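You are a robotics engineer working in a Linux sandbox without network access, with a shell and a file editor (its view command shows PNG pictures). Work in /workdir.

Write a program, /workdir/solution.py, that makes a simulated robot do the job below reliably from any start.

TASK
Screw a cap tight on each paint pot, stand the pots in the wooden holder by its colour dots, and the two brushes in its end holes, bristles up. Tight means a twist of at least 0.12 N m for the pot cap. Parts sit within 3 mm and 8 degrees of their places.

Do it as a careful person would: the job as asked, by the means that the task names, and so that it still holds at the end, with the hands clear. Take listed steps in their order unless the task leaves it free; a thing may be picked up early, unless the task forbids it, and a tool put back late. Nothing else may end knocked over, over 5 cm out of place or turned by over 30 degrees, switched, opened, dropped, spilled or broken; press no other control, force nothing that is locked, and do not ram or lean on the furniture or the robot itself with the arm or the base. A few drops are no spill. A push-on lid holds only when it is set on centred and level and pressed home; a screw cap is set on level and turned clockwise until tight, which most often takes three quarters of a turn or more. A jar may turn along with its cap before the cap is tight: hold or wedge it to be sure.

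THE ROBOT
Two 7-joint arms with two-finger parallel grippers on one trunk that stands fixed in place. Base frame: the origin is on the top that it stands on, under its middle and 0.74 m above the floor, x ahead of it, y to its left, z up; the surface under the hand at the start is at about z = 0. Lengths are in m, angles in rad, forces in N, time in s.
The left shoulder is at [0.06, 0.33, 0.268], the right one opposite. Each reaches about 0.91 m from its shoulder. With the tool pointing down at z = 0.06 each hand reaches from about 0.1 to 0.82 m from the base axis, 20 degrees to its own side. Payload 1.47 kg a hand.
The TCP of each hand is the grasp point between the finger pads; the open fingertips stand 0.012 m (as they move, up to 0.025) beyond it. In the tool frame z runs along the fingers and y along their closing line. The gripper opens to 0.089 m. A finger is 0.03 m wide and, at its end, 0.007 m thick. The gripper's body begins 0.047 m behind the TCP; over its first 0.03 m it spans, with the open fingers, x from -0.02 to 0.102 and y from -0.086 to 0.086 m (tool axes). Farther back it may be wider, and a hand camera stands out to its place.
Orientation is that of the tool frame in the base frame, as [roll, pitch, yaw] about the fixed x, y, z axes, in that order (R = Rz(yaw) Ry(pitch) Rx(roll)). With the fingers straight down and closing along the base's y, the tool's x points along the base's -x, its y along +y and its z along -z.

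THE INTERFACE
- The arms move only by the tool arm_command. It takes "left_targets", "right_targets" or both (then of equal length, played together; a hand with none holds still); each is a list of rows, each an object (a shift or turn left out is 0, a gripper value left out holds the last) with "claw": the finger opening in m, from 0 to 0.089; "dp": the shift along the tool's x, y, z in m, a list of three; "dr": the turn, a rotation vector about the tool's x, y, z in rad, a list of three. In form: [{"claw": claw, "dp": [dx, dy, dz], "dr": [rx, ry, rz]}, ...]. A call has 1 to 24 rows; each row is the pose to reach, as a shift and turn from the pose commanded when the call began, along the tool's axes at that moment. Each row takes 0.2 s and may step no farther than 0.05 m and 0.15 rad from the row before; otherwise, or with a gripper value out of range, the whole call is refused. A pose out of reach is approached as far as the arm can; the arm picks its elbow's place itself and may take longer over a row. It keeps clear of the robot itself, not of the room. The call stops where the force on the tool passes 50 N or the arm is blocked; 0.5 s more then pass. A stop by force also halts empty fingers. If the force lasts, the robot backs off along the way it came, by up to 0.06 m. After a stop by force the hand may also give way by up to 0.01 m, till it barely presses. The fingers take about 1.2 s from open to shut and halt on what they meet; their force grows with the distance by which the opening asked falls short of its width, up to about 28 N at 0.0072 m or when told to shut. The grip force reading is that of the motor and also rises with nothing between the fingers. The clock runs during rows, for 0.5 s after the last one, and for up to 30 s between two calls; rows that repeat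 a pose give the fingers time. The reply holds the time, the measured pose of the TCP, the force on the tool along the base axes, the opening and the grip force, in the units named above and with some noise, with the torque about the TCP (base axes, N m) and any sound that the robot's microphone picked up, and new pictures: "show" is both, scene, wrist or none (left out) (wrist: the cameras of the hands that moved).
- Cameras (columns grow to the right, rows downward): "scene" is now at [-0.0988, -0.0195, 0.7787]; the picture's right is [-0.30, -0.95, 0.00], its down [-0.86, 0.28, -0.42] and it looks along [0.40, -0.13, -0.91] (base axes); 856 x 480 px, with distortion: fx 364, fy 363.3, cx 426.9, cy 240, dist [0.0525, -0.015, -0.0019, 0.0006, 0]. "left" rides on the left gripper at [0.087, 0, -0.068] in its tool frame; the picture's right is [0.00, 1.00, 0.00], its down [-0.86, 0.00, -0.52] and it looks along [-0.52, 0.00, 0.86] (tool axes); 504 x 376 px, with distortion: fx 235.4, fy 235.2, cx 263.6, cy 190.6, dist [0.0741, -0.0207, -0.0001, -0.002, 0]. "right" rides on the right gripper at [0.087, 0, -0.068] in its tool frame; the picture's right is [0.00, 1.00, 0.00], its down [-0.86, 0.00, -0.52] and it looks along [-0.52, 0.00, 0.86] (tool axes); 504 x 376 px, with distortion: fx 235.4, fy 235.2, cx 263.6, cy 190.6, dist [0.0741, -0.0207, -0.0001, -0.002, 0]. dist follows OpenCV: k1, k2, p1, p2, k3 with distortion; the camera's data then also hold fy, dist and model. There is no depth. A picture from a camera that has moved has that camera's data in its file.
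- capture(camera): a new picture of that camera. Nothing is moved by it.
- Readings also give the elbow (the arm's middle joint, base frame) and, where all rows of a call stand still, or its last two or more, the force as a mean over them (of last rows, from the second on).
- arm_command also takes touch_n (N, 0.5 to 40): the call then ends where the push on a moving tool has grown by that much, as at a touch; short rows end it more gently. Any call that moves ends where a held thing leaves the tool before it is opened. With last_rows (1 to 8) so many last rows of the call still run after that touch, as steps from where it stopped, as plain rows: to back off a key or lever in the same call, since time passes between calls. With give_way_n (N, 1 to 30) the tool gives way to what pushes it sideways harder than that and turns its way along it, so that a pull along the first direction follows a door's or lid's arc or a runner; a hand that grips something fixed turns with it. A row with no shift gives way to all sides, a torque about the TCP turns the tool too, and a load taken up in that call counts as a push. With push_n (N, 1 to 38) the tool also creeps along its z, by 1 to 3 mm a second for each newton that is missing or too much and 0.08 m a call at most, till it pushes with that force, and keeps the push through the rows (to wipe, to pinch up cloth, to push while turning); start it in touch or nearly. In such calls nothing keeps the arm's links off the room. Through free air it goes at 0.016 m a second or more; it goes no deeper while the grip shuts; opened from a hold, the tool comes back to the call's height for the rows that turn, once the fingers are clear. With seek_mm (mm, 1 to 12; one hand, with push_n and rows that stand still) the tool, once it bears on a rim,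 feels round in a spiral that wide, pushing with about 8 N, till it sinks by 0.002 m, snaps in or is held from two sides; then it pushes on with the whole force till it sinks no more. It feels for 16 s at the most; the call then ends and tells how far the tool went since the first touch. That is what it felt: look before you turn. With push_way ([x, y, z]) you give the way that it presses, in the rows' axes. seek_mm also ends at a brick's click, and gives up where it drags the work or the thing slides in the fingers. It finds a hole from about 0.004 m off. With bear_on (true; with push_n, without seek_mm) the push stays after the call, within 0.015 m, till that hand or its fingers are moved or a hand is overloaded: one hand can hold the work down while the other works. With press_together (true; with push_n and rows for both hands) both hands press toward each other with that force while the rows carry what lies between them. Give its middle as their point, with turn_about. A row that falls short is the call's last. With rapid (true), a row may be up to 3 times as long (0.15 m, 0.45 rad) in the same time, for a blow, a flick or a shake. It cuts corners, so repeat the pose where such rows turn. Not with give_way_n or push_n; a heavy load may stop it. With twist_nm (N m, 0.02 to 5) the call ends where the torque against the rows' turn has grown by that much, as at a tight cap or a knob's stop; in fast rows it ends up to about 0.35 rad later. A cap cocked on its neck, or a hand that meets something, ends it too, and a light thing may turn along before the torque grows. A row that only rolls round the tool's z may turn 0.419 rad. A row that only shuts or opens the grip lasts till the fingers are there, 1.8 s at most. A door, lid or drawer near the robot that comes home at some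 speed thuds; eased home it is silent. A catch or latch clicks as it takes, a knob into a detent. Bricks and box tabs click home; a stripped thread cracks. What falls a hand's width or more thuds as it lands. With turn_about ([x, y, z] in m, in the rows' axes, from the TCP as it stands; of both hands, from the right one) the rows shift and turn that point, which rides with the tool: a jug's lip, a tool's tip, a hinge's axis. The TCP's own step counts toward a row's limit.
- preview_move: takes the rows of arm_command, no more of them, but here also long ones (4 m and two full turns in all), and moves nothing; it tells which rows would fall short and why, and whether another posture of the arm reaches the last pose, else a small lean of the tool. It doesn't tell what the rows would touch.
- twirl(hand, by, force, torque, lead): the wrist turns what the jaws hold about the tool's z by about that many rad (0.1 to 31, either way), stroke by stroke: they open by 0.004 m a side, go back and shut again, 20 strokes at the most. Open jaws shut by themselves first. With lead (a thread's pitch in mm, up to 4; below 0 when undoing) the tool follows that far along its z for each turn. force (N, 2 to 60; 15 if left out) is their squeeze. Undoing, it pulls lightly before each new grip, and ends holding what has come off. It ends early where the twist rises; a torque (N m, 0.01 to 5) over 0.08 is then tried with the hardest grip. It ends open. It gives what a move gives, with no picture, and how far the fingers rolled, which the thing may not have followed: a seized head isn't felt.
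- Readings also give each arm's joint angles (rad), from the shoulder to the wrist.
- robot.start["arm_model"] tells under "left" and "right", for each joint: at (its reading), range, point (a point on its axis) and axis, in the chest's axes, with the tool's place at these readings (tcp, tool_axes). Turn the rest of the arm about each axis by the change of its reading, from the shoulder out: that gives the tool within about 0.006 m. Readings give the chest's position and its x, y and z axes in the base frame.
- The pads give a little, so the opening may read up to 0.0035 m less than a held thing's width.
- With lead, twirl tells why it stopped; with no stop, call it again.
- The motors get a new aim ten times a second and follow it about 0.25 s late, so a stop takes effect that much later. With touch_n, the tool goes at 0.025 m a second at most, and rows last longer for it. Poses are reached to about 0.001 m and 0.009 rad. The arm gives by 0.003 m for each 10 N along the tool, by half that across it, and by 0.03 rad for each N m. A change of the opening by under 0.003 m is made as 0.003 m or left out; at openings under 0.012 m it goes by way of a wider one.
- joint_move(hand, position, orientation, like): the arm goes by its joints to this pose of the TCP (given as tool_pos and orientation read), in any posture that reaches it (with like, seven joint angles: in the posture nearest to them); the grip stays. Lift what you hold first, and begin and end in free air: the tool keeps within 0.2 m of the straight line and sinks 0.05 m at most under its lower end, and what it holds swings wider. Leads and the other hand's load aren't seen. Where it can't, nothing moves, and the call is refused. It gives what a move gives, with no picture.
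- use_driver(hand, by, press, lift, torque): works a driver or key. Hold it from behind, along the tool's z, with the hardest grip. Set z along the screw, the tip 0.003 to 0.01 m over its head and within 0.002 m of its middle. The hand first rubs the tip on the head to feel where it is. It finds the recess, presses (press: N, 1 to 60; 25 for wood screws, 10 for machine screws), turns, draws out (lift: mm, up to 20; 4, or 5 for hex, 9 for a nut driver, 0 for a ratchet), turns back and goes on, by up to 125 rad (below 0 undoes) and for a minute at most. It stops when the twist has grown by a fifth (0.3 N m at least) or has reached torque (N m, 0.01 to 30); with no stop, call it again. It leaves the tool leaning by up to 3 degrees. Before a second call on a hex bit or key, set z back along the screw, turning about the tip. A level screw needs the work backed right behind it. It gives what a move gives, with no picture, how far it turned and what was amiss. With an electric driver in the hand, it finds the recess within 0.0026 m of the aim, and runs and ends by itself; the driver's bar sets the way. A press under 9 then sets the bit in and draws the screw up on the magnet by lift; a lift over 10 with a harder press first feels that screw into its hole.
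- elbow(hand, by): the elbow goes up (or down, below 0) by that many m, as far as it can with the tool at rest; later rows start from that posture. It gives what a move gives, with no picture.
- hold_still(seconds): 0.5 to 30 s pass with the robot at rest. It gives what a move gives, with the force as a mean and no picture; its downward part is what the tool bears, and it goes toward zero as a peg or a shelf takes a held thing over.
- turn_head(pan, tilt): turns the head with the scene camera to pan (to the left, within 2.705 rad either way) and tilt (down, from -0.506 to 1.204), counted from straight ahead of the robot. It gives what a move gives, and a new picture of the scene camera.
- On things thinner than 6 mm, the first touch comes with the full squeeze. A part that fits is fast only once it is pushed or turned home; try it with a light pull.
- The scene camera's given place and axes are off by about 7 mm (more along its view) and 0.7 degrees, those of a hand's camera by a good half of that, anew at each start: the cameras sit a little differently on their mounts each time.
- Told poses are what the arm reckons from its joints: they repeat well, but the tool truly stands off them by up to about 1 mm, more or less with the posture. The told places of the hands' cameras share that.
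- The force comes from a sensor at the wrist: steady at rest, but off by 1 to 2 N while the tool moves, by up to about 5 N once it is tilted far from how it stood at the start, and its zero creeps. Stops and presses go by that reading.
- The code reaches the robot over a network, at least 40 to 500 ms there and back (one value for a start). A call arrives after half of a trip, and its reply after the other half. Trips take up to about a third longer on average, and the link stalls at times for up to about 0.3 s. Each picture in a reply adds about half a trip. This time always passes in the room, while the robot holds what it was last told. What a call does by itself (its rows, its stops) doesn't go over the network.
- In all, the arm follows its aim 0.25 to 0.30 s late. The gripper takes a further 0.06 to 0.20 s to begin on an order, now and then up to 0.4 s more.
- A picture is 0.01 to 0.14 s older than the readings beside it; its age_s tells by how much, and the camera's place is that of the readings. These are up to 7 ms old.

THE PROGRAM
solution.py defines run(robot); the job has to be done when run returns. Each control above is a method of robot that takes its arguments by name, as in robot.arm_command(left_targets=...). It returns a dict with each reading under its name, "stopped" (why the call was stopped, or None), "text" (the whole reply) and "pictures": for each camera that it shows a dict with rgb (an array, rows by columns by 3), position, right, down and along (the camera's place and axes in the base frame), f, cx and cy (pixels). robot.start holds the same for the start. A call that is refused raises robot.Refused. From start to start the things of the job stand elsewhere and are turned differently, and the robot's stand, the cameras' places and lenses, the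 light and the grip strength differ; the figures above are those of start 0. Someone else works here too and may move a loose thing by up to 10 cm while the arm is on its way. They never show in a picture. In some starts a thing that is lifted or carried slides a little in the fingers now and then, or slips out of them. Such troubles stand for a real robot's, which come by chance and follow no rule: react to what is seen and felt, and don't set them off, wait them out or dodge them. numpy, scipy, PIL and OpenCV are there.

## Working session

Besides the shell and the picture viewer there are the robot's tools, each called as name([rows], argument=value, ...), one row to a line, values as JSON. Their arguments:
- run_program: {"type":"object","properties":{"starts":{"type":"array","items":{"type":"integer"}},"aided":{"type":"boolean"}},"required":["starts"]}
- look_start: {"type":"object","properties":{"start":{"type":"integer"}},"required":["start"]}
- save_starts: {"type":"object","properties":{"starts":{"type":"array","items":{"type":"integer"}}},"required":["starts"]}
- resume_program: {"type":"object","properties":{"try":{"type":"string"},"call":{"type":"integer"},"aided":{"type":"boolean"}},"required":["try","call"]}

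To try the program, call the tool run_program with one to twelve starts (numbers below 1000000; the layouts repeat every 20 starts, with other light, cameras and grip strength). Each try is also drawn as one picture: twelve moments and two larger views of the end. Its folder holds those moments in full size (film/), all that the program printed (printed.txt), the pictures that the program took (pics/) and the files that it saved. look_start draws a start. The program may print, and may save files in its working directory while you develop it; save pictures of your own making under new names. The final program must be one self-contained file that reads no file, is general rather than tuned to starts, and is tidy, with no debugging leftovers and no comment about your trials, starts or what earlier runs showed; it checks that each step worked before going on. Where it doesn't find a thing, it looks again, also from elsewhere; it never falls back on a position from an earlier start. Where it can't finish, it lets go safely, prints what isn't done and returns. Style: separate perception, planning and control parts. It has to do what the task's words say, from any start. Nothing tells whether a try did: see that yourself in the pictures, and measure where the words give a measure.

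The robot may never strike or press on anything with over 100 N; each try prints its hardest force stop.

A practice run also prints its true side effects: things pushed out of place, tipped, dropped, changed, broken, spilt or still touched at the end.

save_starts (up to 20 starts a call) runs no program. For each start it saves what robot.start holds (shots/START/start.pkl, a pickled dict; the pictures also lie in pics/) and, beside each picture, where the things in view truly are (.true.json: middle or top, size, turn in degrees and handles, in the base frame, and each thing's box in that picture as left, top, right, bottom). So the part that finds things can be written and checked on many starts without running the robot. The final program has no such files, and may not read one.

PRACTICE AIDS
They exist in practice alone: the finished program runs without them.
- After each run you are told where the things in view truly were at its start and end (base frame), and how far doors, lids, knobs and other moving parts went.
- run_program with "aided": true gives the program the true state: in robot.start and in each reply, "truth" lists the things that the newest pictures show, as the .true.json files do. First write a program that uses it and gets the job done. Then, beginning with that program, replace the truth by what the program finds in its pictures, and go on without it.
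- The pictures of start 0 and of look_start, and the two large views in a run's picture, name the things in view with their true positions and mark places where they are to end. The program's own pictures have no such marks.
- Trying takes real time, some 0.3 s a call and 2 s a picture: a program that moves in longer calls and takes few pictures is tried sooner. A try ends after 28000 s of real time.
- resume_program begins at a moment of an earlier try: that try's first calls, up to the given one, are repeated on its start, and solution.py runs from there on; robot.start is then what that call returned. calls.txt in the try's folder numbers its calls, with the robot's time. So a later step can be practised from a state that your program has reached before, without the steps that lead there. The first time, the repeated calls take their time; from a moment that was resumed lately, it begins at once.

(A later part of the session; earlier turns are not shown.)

View /workdir/view/m1.png

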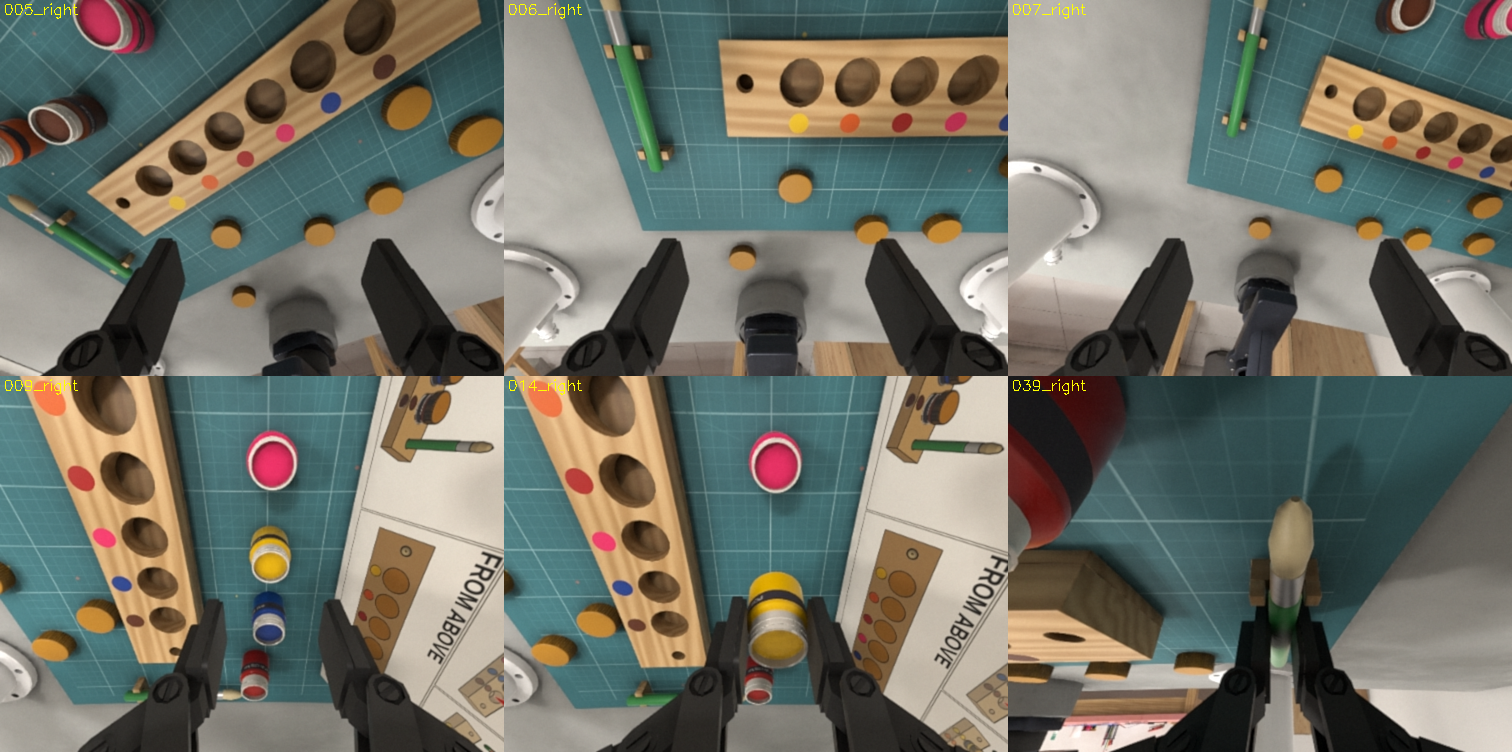

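```bash
cd /workdir && cat runs/009_start9/solution.py; cut -c1-220 runs/009_start9/printed.txt | head -60; cat runs/005_start9/solution.py
```

```text
import sys; sys.path.insert(0,'/workdir')
from dev2 import *
def run(robot):
    g=Rig(robot); R=g.right; L=g.left; pot=np.array([0.459,-0.109])
    R0=hand(np.pi/2); R.aR=R0; R.ap=np.array([*pot,0.068])
    Rs=hand(np.pi/2,-np.radians(80)); L.aR=Rs; L.ap=np.array([0.27,0.05,0.135])
    R.grip(0.044); R.go([*pot,0.063]); R.grip(0.0)
    V=np.array([0.27,-0.05]); 
    zb=0.135-0.012   # pot bottom
    zc=zb+0.063-0.009
    R.go([*pot,zc],tag='lift',show='wrist')
    R.go([*V,zc],hand(0.6),tag='carry',show='both'); st(g.r,V)
    L.go([V[0],V[1]+0.012,0.135+0.002],step=0.02,tag='in',show='wrist')
    L.grip(0.0,show='both'); R.log('R'); st(g.r,V)
    for i in range(10):
        R.send([(R.ap,Rz(-0.05*(j+1))@R.aR) for j in range(2)],tag='tw',show='wrist'); print('    L',g.r['left_moment'],g.r['left_wrist_force']); st(g.r,V); 
        if 'sound' in g.r['text']: extra(g.r)
grip  r t75.6 [ 0.46   -0.1094  0.068 ] e [ 1.  -0.4  0. ] [ 0. -4.  3.] F [-0.5, 0.4, -0.1] M [-0.06, -0.08, 0.0] w 0.0445 0.0 q [ 0.56  0.22 -0.06  2.29  0.02  0.64 -1.08]
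      r t76.3 [ 0.4606 -0.1097  0.0626] e [ 1.6 -0.7 -0.4] [ 0. -4.  2.] F [-0.5, 0.3, 0.0] M [-0.04, -0.07, -0.01] w 0.0445 0.1 q [ 0.62  0.23 -0.12  2.29  0.04  0.62 -1.1 ]
grip  r t77.7 [ 0.4597 -0.1093  0.0628] e [ 0.7 -0.3 -0.2] [ 0. -4.  2.] F [0.0, 0.6, 0.6] M [-0.08, -0.04, 0.0] w 0.0341 24.1 q [ 0.62  0.23 -0.12  2.29  0.04  0.62 -1.1 ]
lift  r t78.9 [ 0.4591 -0.1101  0.177 ] e [ 0.1 -1.1  0. ] [-2. -4.  2.] F [-0.1, 0.1, -0.7] M [-0.01, -0.02, 0.0] w 0.0341 23.8 q [ 0.61  0.01 -0.11  2.18 -0.    0.95 -1.07]
carry r t80.9 [ 0.2701 -0.0508  0.1763] e [ 0.1 -0.8 -0.7] [-1. -1.  2.] F [0.0, 0.0, -0.6] M [0.02, 0.0, -0.01] w 0.0341 23.6 q [ 0.71 -0.35  0.21  2.54  0.09  0.95  0.26]
     cap [0.27, -0.051, 0.162] -61.0 0 pot [0.27, -0.051, 0.144] 154.0 0 rel 145.0
in    l t82.6 [ 0.27   -0.0386  0.1375] e [ 0.  -0.6  0.5] [-2. -1.  1.] F [0.5, 0.0, -0.2] M [-0.02, 0.0, -0.08] w 0.0601 0.0 q [0.48 0.04 0.15 2.81 2.13 1.23 0.24]
grip  l t84.0 [ 0.2698 -0.0379  0.1365] e [-0.2  0.1 -0.5] [ 0. -2. -0.] F [0.3, 0.8, -0.2] M [-0.02, -0.08, -0.06] w 0.0316 24.3 q [0.48 0.04 0.15 2.81 2.13 1.23 0.24]
R     r t84.0 [ 0.2706 -0.0506  0.1767] e [ 0.6 -0.6 -0.3] [-1.  1.  4.] F [0.2, -0.6, 0.8] M [-0.03, 0.06, -0.03] w 0.0341 24.2 q [ 0.71 -0.35  0.21  2.54  0.09  0.95  0.25]
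     cap [0.27, -0.051, 0.163] -61.0 0 pot [0.27, -0.051, 0.145] 154.0 0 rel 145.0
tw    r t85.1 [ 0.2705 -0.0511  0.1768] e [ 0.5 -1.1 -0.2] [-2.  2.  3.] F [0.8, -0.9, 0.3] M [0.02, 0.03, 0.11] w 0.0341 23.6 q [ 0.69 -0.35  0.22  2.54  0.09  0.95  0.34]
    L [-0.04, -0.04, -0.2] [-0.2, 0.6, -0.3]
     cap [0.27, -0.051, 0.163] -66.0 0 pot [0.27, -0.051, 0.145] 154.0 0 rel 140.0
tw    r t86.1 [ 0.2706 -0.0507  0.1767] e [ 0.6 -0.7 -0.3] [-2.  4.  2.] F [0.5, -1.4, 0.4] M [-0.05, 0.02, 0.17] w 0.0341 24.2 q [ 0.68 -0.35  0.24  2.54  0.1   0.95  0.44]
    L [-0.03, -0.06, -0.25] [-0.1, 1.4, -0.2]
     cap [0.27, -0.051, 0.163] -72.0 0 pot [0.27, -0.051, 0.145] 154.0 0 rel 134.0
tw    r t87.1 [ 0.2703 -0.0512  0.1768] e [ 0.3 -1.2 -0.2] [-1.  2. 12.] F [0.6, -1.0, -0.3] M [-0.02, 0.0, 0.25] w 0.0341 23.7 q [ 0.66 -0.35  0.25  2.54  0.11  0.95  0.52]
    L [-0.05, -0.07, -0.33] [-0.4, 1.1, -0.2]
     cap [0.27, -0.051, 0.163] -77.0 0 pot [0.27, -0.051, 0.145] 154.0 0 rel 129.0
tw    r t88.1 [ 0.2705 -0.0511  0.1768] e [ 0.5 -1.1 -0.2] [-1.  2. 11.] F [0.0, -1.4, 0.2] M [-0.01, 0.09, 0.37] w 0.0341 23.5 q [ 0.65 -0.36  0.27  2.54  0.11  0.95  0.62]
    L [-0.08, -0.06, -0.44] [0.7, 1.3, -0.4]
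     cap [0.27, -0.051, 0.163] -83.0 0 pot [0.27, -0.051, 0.145] 153.0 0 rel 124.0
tw    r t89.1 [ 0.2701 -0.0511  0.1768] e [ 0.1 -1.1 -0.2] [ 0.  0. 12.] F [0.2, -1.9, 0.5] M [0.0, 0.14, 0.45] w 0.0341 23.5 q [ 0.63 -0.36  0.28  2.54  0.12  0.95  0.71]
    L [-0.12, -0.14, -0.52] [0.3, 1.9, -0.3]
     cap [0.27, -0.051, 0.163] -89.0 0 pot [0.27, -0.051, 0.145] 153.0 0 rel 118.0
tw    r t90.1 [ 0.2704 -0.0508  0.1769] e [ 0.4 -0.8 -0.1] [ 2.  0. 14.] F [-0.4, -1.9, 0.3] M [-0.01, 0.03, 0.47] w 0.0341 24.1 q [ 0.65 -0.36  0.26  2.54  0.11  0.95  0.82]
    L [-0.13, -0.03, -0.51] [0.6, 1.9, -0.4]
     cap [0.27, -0.051, 0.163] -94.0 0 pot [0.27, -0.05, 0.145] 148.0 0 rel 118.0
tw    r t91.2 [ 0.2705 -0.0506  0.177 ] e [ 0.5 -0.6  0. ] [ 1.  3. 25.] F [-2.3, -0.1, 0.2] M [-0.07, 0.06, 0.73] w 0.0341 23.6 q [ 0.64 -0.36  0.28  2.54  0.12  0.95  0.9 ]
    L [-0.01, 0.01, -0.76] [2.4, 0.4, -0.3]
     cap [0.27, -0.05, 0.163] -99.0 1 pot [0.27, -0.05, 0.145] 143.0 1 rel 118.0
tw    r t92.2 [ 0.2708 -0.0501  0.1773] e [ 0.8 -0.1  0.3] [ 7.  1. 10.] F [-2.8, 0.1, 1.4] M [0.1, 0.08, 0.34] w 0.0341 24.0 q [ 0.62 -0.36  0.3   2.54  0.13  0.95  1.01]
    L [-0.2, 0.01, -0.37] [3.2, 0.5, -0.4]
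     cap [0.27, -0.05, 0.163] -105.0 1 pot [0.27, -0.05, 0.145] 137.0 1 rel 118.0
tw    r t93.2 [ 0.2706 -0.0506  0.1776] e [ 0.6 -0.6  0.6] [ 5.  4. 17.] F [-2.6, -0.4, 2.1] M [0.04, 0.06, 0.49] w 0.0341 24.1 q [ 0.6  -0.36  0.31  2.54  0.14  0.95  1.09]
    L [-0.11, 0.02, -0.52] [2.9, 0.7, -0.4]
     cap [0.27, -0.05, 0.164] -110.0 0 pot [0.27, -0.05, 0.146] 131.0 0 rel 119.0
tw    r t94.2 [ 0.2704 -0.05    0.1776] e [0.4 0.  0.6] [ 5. -2. 18.] F [-2.4, 0.2, 2.5] M [0.08, 0.04, 0.45] w 0.0341 24.1 q [ 0.58 -0.36  0.33  2.54  0.14  0.95  1.19]
    L [-0.01, 0.04, -0.49] [2.5, -0.3, -0.1]
     cap [0.27, -0.05, 0.164] -115.0 0 pot [0.27, -0.049, 0.146] 127.0 0 rel 118.0
import sys; sys.path.insert(0,'/workdir')
from devlib import *
def run(robot):
    a=A(robot)
    a.go('left',[0.33,0.33,0.3],down())
    h='right'
    cap=np.array([0.257,-0.109]); pot=np.array(near(robot.start,'paint pot',[0.459,-0.109])['centre'][:2]); print(pot)
    R=down(-np.pi/2)
    pickcap(a,h,cap,R)
    a.go(h,[*pot,0.12],R,show='wrist'); show(a.r,'cap',pot)
    a.go(h,[*pot,0.088],R,show='wrist'); show(a.r,'cap',pot)
    a.go(h,[*pot,0.06],R,step=0.002,touch_n=3,show='wrist'); show(a.r,'cap',pot); show(a.r,'paint pot',pot); extra(a.r)
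    a.r=robot.twirl(hand=h,by=9.0,force=25,torque=0.2,lead=3); a.log(h,'twirl'); extra(a.r)
    look(a,h,pot)
```

```bash
cd /workdir && for r in 006 007 008; do echo == $r; cat runs/${r}_start9/solution.py; cut -c1-200 runs/${r}_start9/printed.txt | head -70; done; tail -12 runs/005_start9/printed.txt | cut -c1-600
```

```text
== 006
import sys; sys.path.insert(0,'/workdir')
from devlib import *
def run(robot):
    a=A(robot); h='right'; pot=np.array([0.459,-0.109])
    def turn(ang,n,**kw):
        a.r=robot.arm_command(right_targets=[{'dr':[0,0,ang*(i+1)/n]} for i in range(n)],**kw); a.log(h,'turn'); extra(a.r)
    for s in range(4):
        for i in range(4):
            turn(0.7,4,push_n=20,bear_on=True,twist_nm=0.25,show='wrist'); show(a.r,'cap',pot); show(a.r,'paint pot',pot)
            if a.r['stopped']: return
        a.grip(h,0.045)
        turn(-2.8,8)
        a.grip(h,0.0)
turn right t 19.9 [0.4619, -0.1075, 0.0724] [3.141, -0.014, 0.876] F [-3.6, -1.9, 18.8] M [-0.03, 0.02, 0.01] w 0.0345 24.2 
   TEXT ["right joints allow a turn about the tool's z of: [4.189, -2.793]"]
   TRUE {'name': 'pot cap', 'centre': [0.462, -0.107, 0.053], 'yaw': 169.0, 'tilt': 1, 'foot_top_z': [0.046, 0.059]}
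   TRUE {'name': 'paint pot', 'centre': [0.462, -0.107, 0.031], 'yaw': -95.0, 'tilt': 1, 'foot_top_z': [0.009, 0.053]}
turn right t 21.3 [0.4623, -0.1072, 0.0721] [-3.138, -0.014, 0.171] F [-2.2, -2.0, 19.0] M [-0.12, -0.02, 0.0] w 0.0345 23.6 
   TEXT ["right joints allow a turn about the tool's z of: [3.491, -3.491]"]
   TRUE {'name': 'pot cap', 'centre': [0.463, -0.107, 0.052], 'yaw': 129.0, 'tilt': 1, 'foot_top_z': [0.045, 0.059]}
   TRUE {'name': 'paint pot', 'centre': [0.463, -0.107, 0.031], 'yaw': -96.0, 'tilt': 1, 'foot_top_z': [0.009, 0.053]}
turn right t 22.7 [0.4625, -0.107, 0.0715] [-3.129, -0.011, -0.529] F [-1.9, -1.9, 19.8] M [-0.2, 0.03, 0.01] w 0.0345 24.1 
   TEXT ["right joints allow a turn about the tool's z of: [2.793, -4.189]"]
   TRUE {'name': 'pot cap', 'centre': [0.463, -0.107, 0.052], 'yaw': 89.0, 'tilt': 1, 'foot_top_z': [0.045, 0.059]}
   TRUE {'name': 'paint pot', 'centre': [0.463, -0.107, 0.031], 'yaw': -97.0, 'tilt': 0, 'foot_top_z': [0.009, 0.053]}
turn right t 24.1 [0.4626, -0.1067, 0.0711] [-3.129, 0.002, -1.227] F [-1.7, -1.7, 19.6] M [-0.12, 0.07, 0.02] w 0.0345 23.7 
   TEXT ["right joints allow a turn about the tool's z of: [2.094, -4.887]"]
   TRUE {'name': 'pot cap', 'centre': [0.463, -0.107, 0.052], 'yaw': 49.0, 'tilt': 0, 'foot_top_z': [0.045, 0.058]}
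   TRUE {'name': 'paint pot', 'centre': [0.463, -0.106, 0.031], 'yaw': -98.0, 'tilt': 0, 'foot_top_z': [0.009, 0.052]}
grip 0.0450 right t 25.3 [0.4586, -0.1086, 0.0599] [-3.138, 0.003, -1.227] F [-0.3, 0.1, -0.1] M [-0.02, -0.05, 0.0] w 0.0456 0.0 
turn right t 28.3 [0.4596, -0.1092, 0.0599] [3.142, 0.002, 1.573] F [-0.1, 0.1, -0.1] M [-0.02, -0.01, -0.01] w 0.0456 0.1 
   TEXT ["right joints allow a turn about the tool's z of: [4.887, -2.094]"]
grip 0.0000 right t 29.7 [0.4597, -0.1092, 0.0599] [3.142, 0.002, 1.573] F [0.0, 0.1, 0.0] M [-0.02, -0.01, 0.0] w 0.0341 24.2 
turn right t 31.1 [0.462, -0.1074, 0.0592] [3.135, -0.009, 0.874] F [-4.1, -1.5, 19.4] M [-0.04, 0.12, 0.02] w 0.0341 24.1 
   TEXT ["right joints allow a turn about the tool's z of: [4.189, -3.491]"]
   TRUE {'name': 'pot cap', 'centre': [0.463, -0.107, 0.051], 'yaw': 8.0, 'tilt': 0, 'foot_top_z': [0.045, 0.058]}
   TRUE {'name': 'paint pot', 'centre': [0.463, -0.107, 0.031], 'yaw': -106.0, 'tilt': 0, 'foot_top_z': [0.009, 0.052]}
turn right t 32.6 [0.4625, -0.1071, 0.0588] [-3.136, -0.012, 0.171] F [-3.7, -0.1, 18.0] M [-0.03, 0.02, -0.02] w 0.0341 23.7 
   TEXT ["right joints allow a turn about the tool's z of: [3.491, -4.189]"]
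   TRUE {'name': 'pot cap', 'centre': [0.464, -0.107, 0.051], 'yaw': -33.0, 'tilt': 1, 'foot_top_z': [0.044, 0.058]}
   TRUE {'name': 'paint pot', 'centre': [0.464, -0.107, 0.031], 'yaw': -107.0, 'tilt': 1, 'foot_top_z': [0.009, 0.053]}
turn right t 34.2 [0.4634, -0.107, 0.0584] [-3.131, -0.009, -0.527] F [-2.1, 0.3, 19.2] M [-0.14, 0.0, -0.01] w 0.0341 24.0 
   TEXT ["right joints allow a turn about the tool's z of: [2.793, -4.887]"]
   TRUE {'name': 'pot cap', 'centre': [0.464, -0.107, 0.051], 'yaw': -73.0, 'tilt': 1, 'foot_top_z': [0.044, 0.058]}
   TRUE {'name': 'paint pot', 'centre': [0.464, -0.107, 0.031], 'yaw': -108.0, 'tilt': 1, 'foot_top_z': [0.009, 0.053]}
turn right t 35.6 [0.464, -0.1065, 0.0582] [-3.13, 0.003, -1.225] F [-2.3, -0.2, 19.7] M [-0.15, 0.01, 0.02] w 0.0341 23.7 
   TEXT ["right joints allow a turn about the tool's z of: [2.094, -5.585]"]
   TRUE {'name': 'pot cap', 'centre': [0.465, -0.107, 0.05], 'yaw': -113.0, 'tilt': 1, 'foot_top_z': [0.043, 0.057]}
   TRUE {'name': 'paint pot', 'centre': [0.465, -0.107, 0.031], 'yaw': -109.0, 'tilt': 1, 'foot_top_z': [0.009, 0.053]}
grip 0.0450 right t 36.6 [0.4593, -0.1094, 0.0472] [-3.14, -0.002, -1.227] F [-0.1, 0.3, -0.3] M [-0.04, 0.0, 0.0] w 0.0452 0.1 
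turn right t 38.8 [0.4598, -0.1094, 0.0472] [3.137, -0.004, 1.572] F [-0.3, -0.1, -0.3] M [0.01, -0.04, 0.0] w 0.0452 0.0 
   TEXT ["right joints allow a turn about the tool's z of: [4.887, -2.618]"]
grip 0.0000 right t 40.0 [0.4599, -0.1092, 0.0472] [3.137, -0.004, 1.571] F [-0.2, 0.1, 0.0] M [-0.02, -0.03, 0.0] w 0.0331 24.1 
turn right t 41.4 [0.4628, -0.1076, 0.0467] [3.14, -0.01, 0.875] F [-4.5, -2.1, 19.6] M [-0.08, 0.03, 0.02] w 0.0331 24.5 
   TEXT ["right joints allow a turn about the tool's z of: [4.189, -3.491]"]
   TRUE {'name': 'pot cap', 'centre': [0.463, -0.107, 0.05], 'yaw': -156.0, 'tilt': 0, 'foot_top_z': [0.043, 0.057]}
   TRUE {'name': 'paint pot', 'centre': [0.463, -0.107, 0.031], 'yaw': -119.0, 'tilt': 0, 'foot_top_z': [0.009, 0.052]}
turn right t 42.8 [0.4634, -0.1072, 0.0462] [-3.14, -0.014, 0.175] F [-2.7, -1.8, 19.4] M [-0.1, -0.04, 0.01] w 0.0331 23.3 
   TEXT ["right joints allow a turn about the tool's z of: [3.491, -4.189]"]
   TRUE {'name': 'pot cap', 'centre': [0.464, -0.107, 0.05], 'yaw': 164.0, 'tilt': 0, 'foot_top_z': [0.043, 0.057]}
   TRUE {'name': 'paint pot', 'centre': [0.464, -0.107, 0.031], 'yaw': -120.0, 'tilt': 0, 'foot_top_z': [0.009, 0.052]}
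turn right t 44.2 [0.4638, -0.1074, 0.0458] [-3.128, -0.007, -0.525] F [-2.9, -0.3, 19.3] M [-0.17, -0.07, 0.0] w 0.0331 24.2 
   TEXT ["right joints allow a turn about the tool's z of: [2.793, -4.887]"]
   TRUE {'name': 'pot cap', 'centre': [0.464, -0.107, 0.049], 'yaw': 123.0, 'tilt': 1, 'foot_top_z': [0.042, 0.057]}
   TRUE {'name': 'paint pot', 'centre': [0.464, -0.107, 0.031], 'yaw': -121.0, 'tilt': 1, 'foot_top_z': [0.009, 0.053]}
turn right t 45.6 [0.4641, -0.1067, 0.0454] [-3.131, 0.002, -1.225] F [-1.9, 0.0, 19.6] M [-0.15, 0.01, 0.02] w 0.0331 23.9 
   TEXT ["right joints allow a turn about the tool's z of: [2.094, -5.585]"]
   TRUE {'name': 'pot cap', 'centre': [0.464, -0.107, 0.049], 'yaw': 83.0, 'tilt': 1, 'foot_top_z': [0.042, 0.056]}
   TRUE {'name': 'paint pot', 'centre': [0.464, -0.107, 0.031], 'yaw': -122.0, 'tilt': 1, 'foot_top_z': [0.009, 0.053]}
grip 0.0450 right t 46.6 [0.4593, -0.11, 0.0341] [-3.14, 0.004, -1.225] F [0.1, 0.3, -0.1] M [-0.05, 0.02, 0.0] w 0.0445 0.0 
turn right t 48.8 [0.4599, -0.1097, 0.0346] [3.137, 0.002, 1.573] F [-0.1, 0.1, -0.3] M [-0.02, -0.01, -0.01] w 0.0445 0.2 
   TEXT ["right joints allow a turn about the tool's z of: [4.887, -2.793]"]
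grip 0.0000 right t 50.2 [0.4599, -0.1097, 0.0346] [3.137, 0.002, 1.571] F [-0.2, 0.2, 0.1] M [-0.04, -0.04, -0.01] w 0.0335 24.0 
turn right t 51.6 [0.4647, -0.1071, 0.0342] [3.135, -0.014, 0.871] F [-1.2, -1.1, 18.8] M [0.0, -0.09, 0.04] w 0.0335 23.8 
   TEXT ["right joints allow a turn about the tool's z of: [4.189, -3.491]"]
   TRUE {'name': 'pot cap', 'centre': [0.465, -0.107, 0.049], 'yaw': 43.0, 'tilt': 0, 'foot_top_z': [0.043, 0.056]}
   TRUE {'name': 'paint pot', 'centre': [0.465, -0.107, 0.031], 'yaw': -153.0, 'tilt': 0, 'foot_top_z': [0.009, 0.053]}
turn right t 53.8 [0.4675, -0.1083, 0.034] [3.141, -0.014, 0.175] F [4.7, -2.4, 18.6] M [-0.34, 0.03, 0.13] w 0.0335 23.4 
   TEXT ["right joints allow a turn about the tool's z of: [3.491, -4.189]"]
   TRUE {'name': 'pot cap', 'centre': [0.468, -0.108, 0.049], 'yaw': 3.0, 'tilt': 0, 'foot_top_z': [0.043, 0.056]}
   TRUE {'name': 'paint pot', 'centre': [0.468, -0.108, 0.031], 'yaw': 172.0, 'tilt': 0, 'foot_top_z': [0.009, 0.053]}
turn right t 55.2 [0.4692, -0.112, 0.034] [-3.142, -0.01, -0.527] F [6.7, -8.1, 21.1] M [-0.38, 0.24, 0.28] w 0.0335 23.7 
   TEXT ["right joints allow a turn about the tool's z of: [2.793, -4.887]"]
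== 007
import sys; sys.path.insert(0,'/workdir')
from devlib import *
def st(r,pot):
    c=near(r,'cap',pot);p=near(r,'paint pot',pot)
    print('     cap',c['centre'],c['yaw'],c['tilt'],'pot',p['centre'],p['yaw'],p['tilt'],'rel',(c['yaw']-p['yaw'])%360)
def run(robot):
    a=A(robot); h='right'; pot=np.array([0.459,-0.109])
    def turn(ang,n,pre=0,**kw):
        a.r=robot.arm_command(right_targets=[{'dr':[0,0,0]}]*pre+[{'dr':[0,0,ang*(i+1)/n]} for i in range(n)],**kw); a.log(h,'turn')
    for s in range(3):
        turn(2.8,8,pre=3,push_n=12,show='wrist'); st(a.r,pot); extra(a.r)
        a.r=robot.arm_command(right_targets=[{'claw':0.046}]);a.log(h,'open')
        p,R=pose(a.r,h)
        a.go(h,[*pot,0.072-0.0013*(s+1)],Rot.from_euler('z',1.4).as_matrix()@R,astep=0.14)
        a.go(h,[*pot,0.072-0.0013*(s+1)],down(-np.pi/2),astep=0.14)
        a.grip(h,0.0)
    for f in [20,20,20,35,35,35]:
        turn(0.4,8,pre=2,push_n=f,bear_on=True,show='wrist'); st(a.r,pot)
turn right t 21.3 [0.4609, -0.1081, 0.0716] [-3.135, 0.0, -1.225] F [-1.0, -1.3, 10.9] M [-0.15, 0.08, 0.01] w 0.0345 24.2 
     cap [0.461, -0.108, 0.052] 49.0 0 pot [0.461, -0.108, 0.031] -91.0 0 rel 140.0
   TEXT ["right joints allow a turn about the tool's z of: [2.094, -4.887]"]
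open right t 23.7 [0.4616, -0.1091, 0.0717] [-3.138, 0.0, -1.225] F [-0.2, 0.2, -0.4] M [-0.03, -0.02, 0.0] w 0.0464 0.1 
go right t 26.3 [0.4569, -0.1096, 0.0643] [3.141, 0.002, 0.176] F [0.0, 0.1, -0.1] M [-0.01, 0.01, 0.0] w 0.0464 0.0 
go right t 28.9 [0.4593, -0.1093, 0.0707] [-3.138, -0.002, 1.571] F [-0.3, 0.2, -0.4] M [-0.03, -0.05, -0.01] w 0.0464 0.1 
grip 0.0000 right t 30.2 [0.4594, -0.1094, 0.0708] [-3.138, -0.003, 1.569] F [-0.3, -0.1, 0.2] M [0.02, -0.02, 0.0] w 0.0345 23.6 
turn right t 33.0 [0.4616, -0.1064, 0.0697] [-3.131, 0.01, -1.234] F [1.1, 1.9, 8.9] M [-0.01, -0.07, 0.01] w 0.0345 24.1 
     cap [0.462, -0.107, 0.051] -112.0 1 pot [0.462, -0.107, 0.031] -95.0 1 rel 343.0
   TEXT ["right joints allow a turn about the tool's z of: [2.094, -4.887]"]
open right t 34.6 [0.4613, -0.1067, 0.0697] [-3.135, 0.009, -1.234] F [-0.2, 0.3, -0.4] M [-0.05, -0.03, 0.0] w 0.0464 0.0 
go right t 37.2 [0.4564, -0.1105, 0.0625] [3.14, 0.012, 0.17] F [-0.1, 0.1, -0.3] M [-0.01, -0.01, 0.0] w 0.0464 0.0 
go right t 40.0 [0.4597, -0.1094, 0.0692] [-3.136, -0.002, 1.571] F [-0.1, 0.2, -0.1] M [-0.03, -0.02, 0.0] w 0.0464 0.0 
grip 0.0000 right t 41.2 [0.4592, -0.1098, 0.0692] [-3.136, -0.002, 1.569] F [-0.2, 0.1, 0.0] M [-0.02, -0.04, 0.0] w 0.0341 23.9 
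turn right t 44.0 [0.4631, -0.1072, 0.068] [-3.128, 0.002, -1.232] F [0.7, 1.8, 11.4] M [0.02, -0.09, 0.02] w 0.0341 23.9 
     cap [0.464, -0.109, 0.049] 86.0 1 pot [0.465, -0.109, 0.031] -109.0 1 rel 195.0
   TEXT ["right joints allow a turn about the tool's z of: [2.094, -4.887]"]
open right t 45.6 [0.4629, -0.1076, 0.0681] [-3.129, 0.002, -1.232] F [-0.3, 0.2, 0.0] M [-0.03, -0.04, 0.0] w 0.046 0.1 
go right t 48.2 [0.4558, -0.1109, 0.0603] [-3.133, 0.018, 0.168] F [-0.1, 0.2, -0.2] M [-0.03, 0.0, 0.0] w 0.046 0.0 
go right t 51.0 [0.4584, -0.109, 0.0687] [-3.141, -0.003, 1.573] F [-0.4, 0.3, -0.4] M [-0.04, -0.05, 0.0] w 0.046 0.0 
grip 0.0000 right t 52.4 [0.4585, -0.1093, 0.0684] [-3.141, -0.002, 1.571] F [-0.3, -0.1, 0.0] M [0.01, -0.01, 0.0] w 0.0341 23.2 
turn right t 54.9 [0.4621, -0.107, 0.0677] [3.135, -0.009, 1.174] F [-3.0, -1.7, 18.6] M [-0.06, -0.01, 0.01] w 0.0341 24.2 
     cap [0.463, -0.106, 0.049] 64.0 0 pot [0.463, -0.107, 0.031] -110.0 0 rel 174.0
turn right t 57.6 [0.4626, -0.1066, 0.0674] [3.138, -0.019, 0.773] F [-2.8, 0.0, 18.4] M [0.03, 0.01, 0.03] w 0.0341 23.8 
     cap [0.464, -0.106, 0.049] 41.0 0 pot [0.463, -0.106, 0.031] -111.0 0 rel 152.0
turn right t 60.3 [0.464, -0.1054, 0.0673] [-3.136, -0.019, 0.373] F [-1.9, 0.2, 20.8] M [-0.14, -0.08, 0.03] w 0.0341 24.0 
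     cap [0.465, -0.105, 0.049] 18.0 0 pot [0.465, -0.105, 0.031] -120.0 0 rel 138.0
turn right t 62.9 [0.4652, -0.1046, 0.0426] [-3.126, -0.021, -0.023] F [1.6, 1.3, 22.8] M [0.0, -0.05, 0.03] w 0.0335 23.7 
     cap [0.465, -0.104, 0.048] 5.0 0 pot [0.465, -0.104, 0.031] -129.0 0 rel 134.0
turn right t 65.5 [0.4702, -0.1085, 0.0339] [-3.135, -0.016, -0.424] F [1.6, -6.8, 35.1] M [-0.49, 0.29, 0.29] w 0.0331 23.5 
     cap [0.471, -0.109, 0.049] -21.0 0 pot [0.471, -0.109, 0.031] -154.0 0 rel 133.0
turn right t 68.1 [0.4713, -0.1105, 0.034] [-3.129, -0.009, -0.827] F [4.1, -10.6, 35.1] M [-0.49, 0.34, 0.34] w 0.0331 23.8 
     cap [0.472, -0.111, 0.049] -44.0 0 pot [0.472, -0.111, 0.031] -177.0 0 rel 133.0
== 008
import sys; sys.path.insert(0,'/workdir')
from dev2 import *
def run(robot):
    g=Rig(robot); R=g.right; L=g.left; pot=np.array([0.459,-0.109])
    R0=hand(np.pi/2)
    z=0.0732
    R.aR=R0; R.ap=np.array([*pot,z])
    for s in range(4):
        R.go([*pot,z-0.004],R0,tag='press')
        R.go([*pot,z-0.0052],Rz(-2.5)@R0,astep=0.14,tag='turn',show='wrist'); st(g.r,pot)
        z=R.p[2]
        R.go([*pot,z],tag='ease')
        R.grip(0.044)
        R.send([(R.ap,Rz(2.5*(i+1)/7)@R.aR) for i in range(7)],tag='back')
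        R.grip(0.0)
    for d in [0.0005]*4+[-0.0005]*4+[0.002,-0.002]:
        L.go(L.ap+[d,0,0],tag='small')
    print(robot.preview_move(left_targets=[{'dp':[0,0,0.1]},{'dp':[0,0,0.1],'dr':[0,0,-1.5]},{'dp':[0,0,0.1],'dr':[0,0,3]}]))
    Rs=hand(np.pi/2,-np.radians(80))
    L.jmove([0.27,0.08,0.2],Rs,like=[0.5,0.3,0,2.6,2.2,1.5,0])
    L.go([0.27,0.05,0.135],Rs,claw=0.06,show='both')
press r t19.3 [ 0.4599 -0.1088  0.073 ] e [0.9 0.2 3.8] [-0. -1. -2.] F [-2.0, -1.1, 7.8] M [-0.03, 0.1, 0.01] w 0.0345 23.7 q [ 0.59  0.21 -0.08  2.28  0.03  0.65 -1.08]
turn  r t23.5 [ 0.4605 -0.1084  0.0719] e [1.5 0.6 3.9] [ 7. -6.  4.] F [-0.4, 0.4, 7.2] M [-0.05, -0.05, 0.02] w 0.0345 23.9 q [ 0.84  0.22 -0.34  2.29  0.12  0.65  1.34]
     cap [0.461, -0.108, 0.052] 66.0 0 pot [0.461, -0.108, 0.031] -94.0 0 rel 160.0
ease  r t25.1 [ 0.46   -0.1092  0.0718] e [ 1.  -0.2 -0.1] [ 3. -0.  2.] F [-0.4, 0.1, 0.2] M [0.0, -0.03, 0.0] w 0.0345 24.2 q [ 0.84  0.22 -0.34  2.28  0.12  0.65  1.34]
grip  r t26.2 [ 0.46   -0.1093  0.0717] e [ 1.  -0.3 -0.2] [ 3. -0.  2.] F [-0.2, 0.0, -0.1] M [0.0, -0.02, 0.0] w 0.0436 0.0 q [ 0.84  0.22 -0.34  2.28  0.12  0.65  1.34]
back  r t28.2 [ 0.4599 -0.11    0.0719] e [ 0.9 -1.   0. ] [ 0. -0.  1.] F [0.1, 0.3, -0.1] M [-0.05, 0.01, 0.0] w 0.0436 0.0 q [ 0.56  0.21 -0.06  2.29  0.02  0.65 -1.08]
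grip  r t29.4 [ 0.4597 -0.1098  0.072 ] e [ 0.7 -0.8  0.1] [ 0. -0.  0.] F [0.0, 0.1, 0.1] M [-0.01, 0.03, 0.0] w 0.0341 23.8 q [ 0.56  0.2  -0.06  2.29  0.02  0.65 -1.08]
press r t30.2 [ 0.4607 -0.1093  0.072 ] e [ 1.7 -0.3  4.1] [ 0. -2.  0.] F [-1.5, -0.8, 7.4] M [-0.08, 0.16, 0.01] w 0.0341 23.8 q [ 0.56  0.21 -0.06  2.28  0.02  0.65 -1.08]
turn  r t34.4 [ 0.462  -0.1081  0.0709] e [3.  0.9 4.2] [ 4. -4.  1.] F [-0.4, -0.8, 8.6] M [-0.09, 0.01, 0.01] w 0.0341 23.9 q [ 0.89  0.23 -0.39  2.28  0.15  0.65  1.32]
     cap [0.463, -0.108, 0.051] -78.0 0 pot [0.463, -0.108, 0.031] -101.0 0 rel 23.0
ease  r t35.2 [ 0.4603 -0.1088  0.071 ] e [1.3 0.2 0.1] [4. 1. 1.] F [0.2, 0.0, 1.5] M [0.04, -0.06, 0.01] w 0.0341 24.4 q [ 0.89  0.23 -0.39  2.28  0.15  0.65  1.32]
grip  r t36.4 [ 0.4594 -0.1096  0.0709] e [ 0.4 -0.6  0. ] [3. 3. 1.] F [0.0, 0.0, -0.1] M [0.0, 0.01, 0.0] w 0.0439 0.1 q [ 0.89  0.22 -0.39  2.28  0.14  0.65  1.32]
back  r t38.4 [ 0.4594 -0.1093  0.0705] e [ 0.4 -0.3 -0.4] [ 2. -0.  5.] F [0.1, 0.0, 0.0] M [-0.01, 0.03, 0.0] w 0.0439 0.1 q [ 0.55  0.21 -0.04  2.29  0.02  0.65 -1.08]
grip  r t39.5 [ 0.4595 -0.1095  0.0706] e [ 0.5 -0.5 -0.3] [ 2. -0.  5.] F [-0.4, 0.0, 0.0] M [-0.01, -0.03, 0.0] w 0.0345 23.3 q [ 0.55  0.21 -0.04  2.29  0.02  0.65 -1.08]
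press r t40.3 [ 0.4607 -0.1087  0.0706] e [1.7 0.3 3.7] [ 2. -0.  5.] F [-2.1, -1.0, 7.5] M [-0.09, 0.09, 0.0] w 0.0345 24.3 q [ 0.54  0.21 -0.04  2.28  0.02  0.65 -1.08]
turn  r t44.5 [ 0.4613 -0.1091  0.0692] e [ 2.3 -0.1  3.5] [ 1. -6.  0.] F [-0.1, -1.0, 6.4] M [-0.09, 0.01, 0.02] w 0.0345 24.1 q [ 0.89  0.23 -0.39  2.28  0.14  0.64  1.33]
     cap [0.461, -0.109, 0.05] 139.0 0 pot [0.461, -0.109, 0.031] -106.0 0 rel 245.0
ease  r t45.3 [ 0.4601 -0.1091  0.0693] e [ 1.1 -0.1  0.1] [ 1. -3.  0.] F [0.5, 0.1, 2.6] M [-0.07, -0.06, 0.01] w 0.0345 24.3 q [ 0.89  0.23 -0.38  2.28  0.14  0.65  1.33]
grip  r t46.5 [ 0.4595 -0.1092  0.0685] e [ 0.5 -0.2 -0.7] [ 1. -3.  0.] F [-0.2, 0.2, -0.2] M [-0.03, -0.02, 0.0] w 0.0436 0.1 q [ 0.89  0.23 -0.38  2.29  0.14  0.64  1.33]
back  r t48.5 [ 0.4595 -0.1093  0.0689] e [ 0.5 -0.3 -0.3] [ 2. -2.  3.] F [-0.1, -0.1, 0.1] M [0.02, -0.01, -0.01] w 0.0436 0.1 q [ 0.59  0.21 -0.09  2.29  0.04  0.64 -1.1 ]
grip  r t49.9 [ 0.4595 -0.1094  0.0689] e [ 0.5 -0.4 -0.3] [ 3. -1.  2.] F [-0.3, 0.0, 0.2] M [0.0, -0.02, 0.0] w 0.0341 24.6 q [ 0.59  0.21 -0.09  2.29  0.04  0.64 -1.09]
press r t50.6 [ 0.4605 -0.1088  0.0688] e [1.5 0.2 3.6] [ 3. -2.  2.] F [-1.9, -1.0, 7.7] M [-0.05, 0.11, 0.0] w 0.0341 23.4 q [ 0.59  0.22 -0.09  2.28  0.04  0.64 -1.09]
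turn  r t54.9 [ 0.462  -0.1085  0.0681] e [3.  0.5 4.1] [ 3. -9.  1.] F [0.4, 0.1, 6.8] M [-0.09, -0.02, 0.03] w 0.0341 23.9 q [ 0.93  0.24 -0.42  2.28  0.16  0.64  1.31]
     cap [0.463, -0.109, 0.049] -5.0 1 pot [0.463, -0.109, 0.031] -150.0 1 rel 145.0
ease  r t55.7 [ 0.4597 -0.1092  0.0682] e [ 0.7 -0.2  0.1] [ 1. -1. -3.] F [-0.2, 0.2, 0.3] M [-0.02, -0.03, -0.01] w 0.0341 23.9 q [ 0.93  0.23 -0.42  2.29  0.16  0.65  1.32]
grip  r t56.7 [ 0.4596 -0.1093  0.0681] e [ 0.6 -0.3  0. ] [ 1. -1. -3.] F [-0.2, 0.1, -0.2] M [-0.02, -0.02, -0.01] w 0.0439 0.1 q [ 0.93  0.24 -0.42  2.29  0.16  0.65  1.32]
back  r t58.7 [ 0.4593 -0.1096  0.0678] e [ 0.3 -0.6 -0.3] [-2. -4.  7.] F [-0.2, 0.1, -0.1] M [-0.02, -0.03, 0.0] w 0.0439 0.1 q [ 0.56  0.21 -0.06  2.29  0.02  0.64 -1.09]
grip  r t60.1 [ 0.46   -0.1091  0.068 ] e [ 1.  -0.1 -0.1] [ 0. -4.  3.] F [-0.2, 0.3, 0.0] M [-0.05, -0.02, -0.01] w 0.0341 23.6 q [ 0.56  0.22 -0.06  2.29  0.02  0.64 -1.08]
small l t61.6 [0.3307 0.3297 0.3003] e [-0.5  0.  -0.1] [0. 0. 0.] F [-0.1, 0.1, 0.0] M [-0.02, 0.0, 0.0] w 0.0888 0.1 q [ 0.51 -0.79 -0.35  2.44 -0.25  1.46 -2.86]
small l t62.4 [0.3307 0.3297 0.3004] e [-1.  0.  0.] [0. 0. 0.] F [0.0, 0.1, 0.0] M [-0.02, 0.0, 0.0] w 0.0888 0.0 q [ 0.51 -0.79 -0.35  2.44 -0.25  1.46 -2.86]
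small l t63.2 [0.3319 0.3295 0.3003] e [-0.3 -0.2 -0.1] [0. 0. 0.] F [-0.1, 0.2, 0.1] M [-0.03, -0.01, 0.0] w 0.0888 0.0 q [ 0.51 -0.78 -0.35  2.44 -0.25  1.46 -2.86]
small l t64.0 [0.3318 0.3295 0.3003] e [-0.9 -0.2 -0.1] [0. 0. 0.] F [-0.1, 0.2, 0.1] M [-0.03, -0.02, 0.01] w 0.0888 0.2 q [ 0.51 -0.78 -0.35  2.44 -0.25  1.46 -2.86]
small l t64.8 [0.3318 0.3295 0.3003] e [-0.4 -0.2 -0.1] [0. 0. 0.] F [-0.1, 0.2, 0.2] M [-0.04, -0.01, 0.01] w 0.0888 0.0 q [ 0.51 -0.78 -0.35  2.44 -0.25  1.46 -2.86]
small l t65.5 [0.3307 0.3297 0.3003] e [-1.   0.  -0.1] [0. 0. 0.] F [0.0, 0.1, 0.1] M [-0.02, 0.0, 0.0] w 0.0888 0.2 q [ 0.51 -0.79 -0.35  2.44 -0.25  1.46 -2.86]
small l t66.3 [0.3307 0.3297 0.3003] e [-0.5  0.  -0.1] [0. 0. 0.] F [-0.1, 0.2, 0.0] M [-0.03, -0.01, 0.0] w 0.0888 0.1 q [ 0.51 -0.79 -0.35  2.44 -0.25  1.46 -2.86]
small l t67.1 [0.3296 0.3296 0.3002] e [-1.1 -0.1 -0.2] [0. 0. 0.] F [0.0, 0.3, 0.0] M [-0.04, 0.0, 0.0] w 0.0888 0.0 q [ 0.51 -0.79 -0.35  2.44 -0.25  1.46 -2.86]
small l t67.9 [0.3319 0.3298 0.3   ] e [-0.8  0.1 -0.4] [0. 0. 0.] F [0.0, 0.1, -0.1] M [-0.01, 0.0, 0.0] w 0.0888 0.1 q [ 0.51 -0.78 -0.35  2.44 -0.25  1.46 -2.86]
small l t68.7 [0.3302 0.3297 0.3001] e [-0.5  0.  -0.3] [0. 0. 0.] F [0.0, 0.3, 0.0] M [-0.05, 0.0, 0.0] w 0.0888 0.1 q [ 0.51 -0.79 -0.35  2.44 -0.25  1.46 -2.86]
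{'stopped': None, 'text': 'left hand would fall short: row 3 (row 3: joint 2, 7 at its end (1 is at the shoulder); short by 0.001 m and 1.798 rad; another posture of the arm reaches the last pose)', '
jmove l t73.3 [0.2699 0.0798 0.1997] e [-0.1 -0.2 -0.3] [-2. -2.  4.] F [0.5, -0.2, -0.2] M [-0.01, -0.01, -0.08] w 0.0888 0.1 q [ 0.21 -0.44 -0.1   3.03  1.56  1.32  0.56]
   TEXT []
      l t74.3 [0.2694 0.0499 0.1347] e [-0.6 -0.1 -0.3] [-4. -2. -0.] F [0.3, 0.0, -0.4] M [-0.04, -0.01, -0.05] w 0.0601 0.1 q [ 0.3  -0.04 -0.04  2.94  1.78  1.34  0.24]
go right t 15.1 [0.4583, -0.1088, 0.1204] [-3.142, 0.002, 1.569] F [-0.3, 0.1, -0.1] M [-0.01, -0.04, 0.0] w 0.0345 23.0 
   TRUE {'name': 'pot cap', 'centre': [0.458, -0.109, 0.101], 'yaw': -151.0, 'tilt': 0, 'foot_top_z': [0.094, 0.107]}
go right t 15.9 [0.4591, -0.109, 0.0889] [3.14, 0.0, 1.569] F [-0.2, 0.1, 0.1] M [0.0, -0.04, 0.01] w 0.0345 24.0 
   TRUE {'name': 'pot cap', 'centre': [0.459, -0.109, 0.069], 'yaw': -151.0, 'tilt': 0, 'foot_top_z': [0.062, 0.076]}
go right t 18.5 [0.4591, -0.1092, 0.0732] [-3.142, 0.002, 1.569] F [0.1, 0.3, 0.1] M [-0.03, -0.01, 0.0] w 0.0345 23.7 stopped in row 10 (right hand): the force on the tool changed by as much as was asked; the commanded pose now lies on the row's line, as far along as the tool got
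   TRUE {'name': 'pot cap', 'centre': [0.459, -0.109, 0.053], 'yaw': -151.0, 'tilt': 0, 'foot_top_z': [0.046, 0.06]}
   TRUE {'name': 'paint pot', 'centre': [0.459, -0.109, 0.031], 'yaw': -90.0, 'tilt': 0, 'foot_top_z': [0.009, 0.053]}
   TEXT ["right joints allow a turn about the tool's z of: [4.887, -2.094]", "stopped in row 10 (right hand): the force on the tool changed by as much as was asked; the commanded pose now lies on the row's line, as far along as the tool got"]
twirl right t 50.9 [0.4588, -0.1095, 0.0721] [3.138, -0.007, -1.157] F [0.0, 0.3, -0.1] M [-0.04, 0.0, 0.0] w 0.0516 0.0 
   TEXT ['fingers rolled: 9.006', 'strokes: 4']
   TRUE {'name': 'pot cap', 'centre': [0.459, -0.111, 0.053], 'yaw': 52.0, 'tilt': 0, 'foot_top_z': [0.046, 0.059]}
   TRUE {'name': 'paint pot', 'centre': [0.459, -0.111, 0.031], 'yaw': 149.0, 'tilt': 0, 'foot_top_z': [0.009, 0.053]}
```

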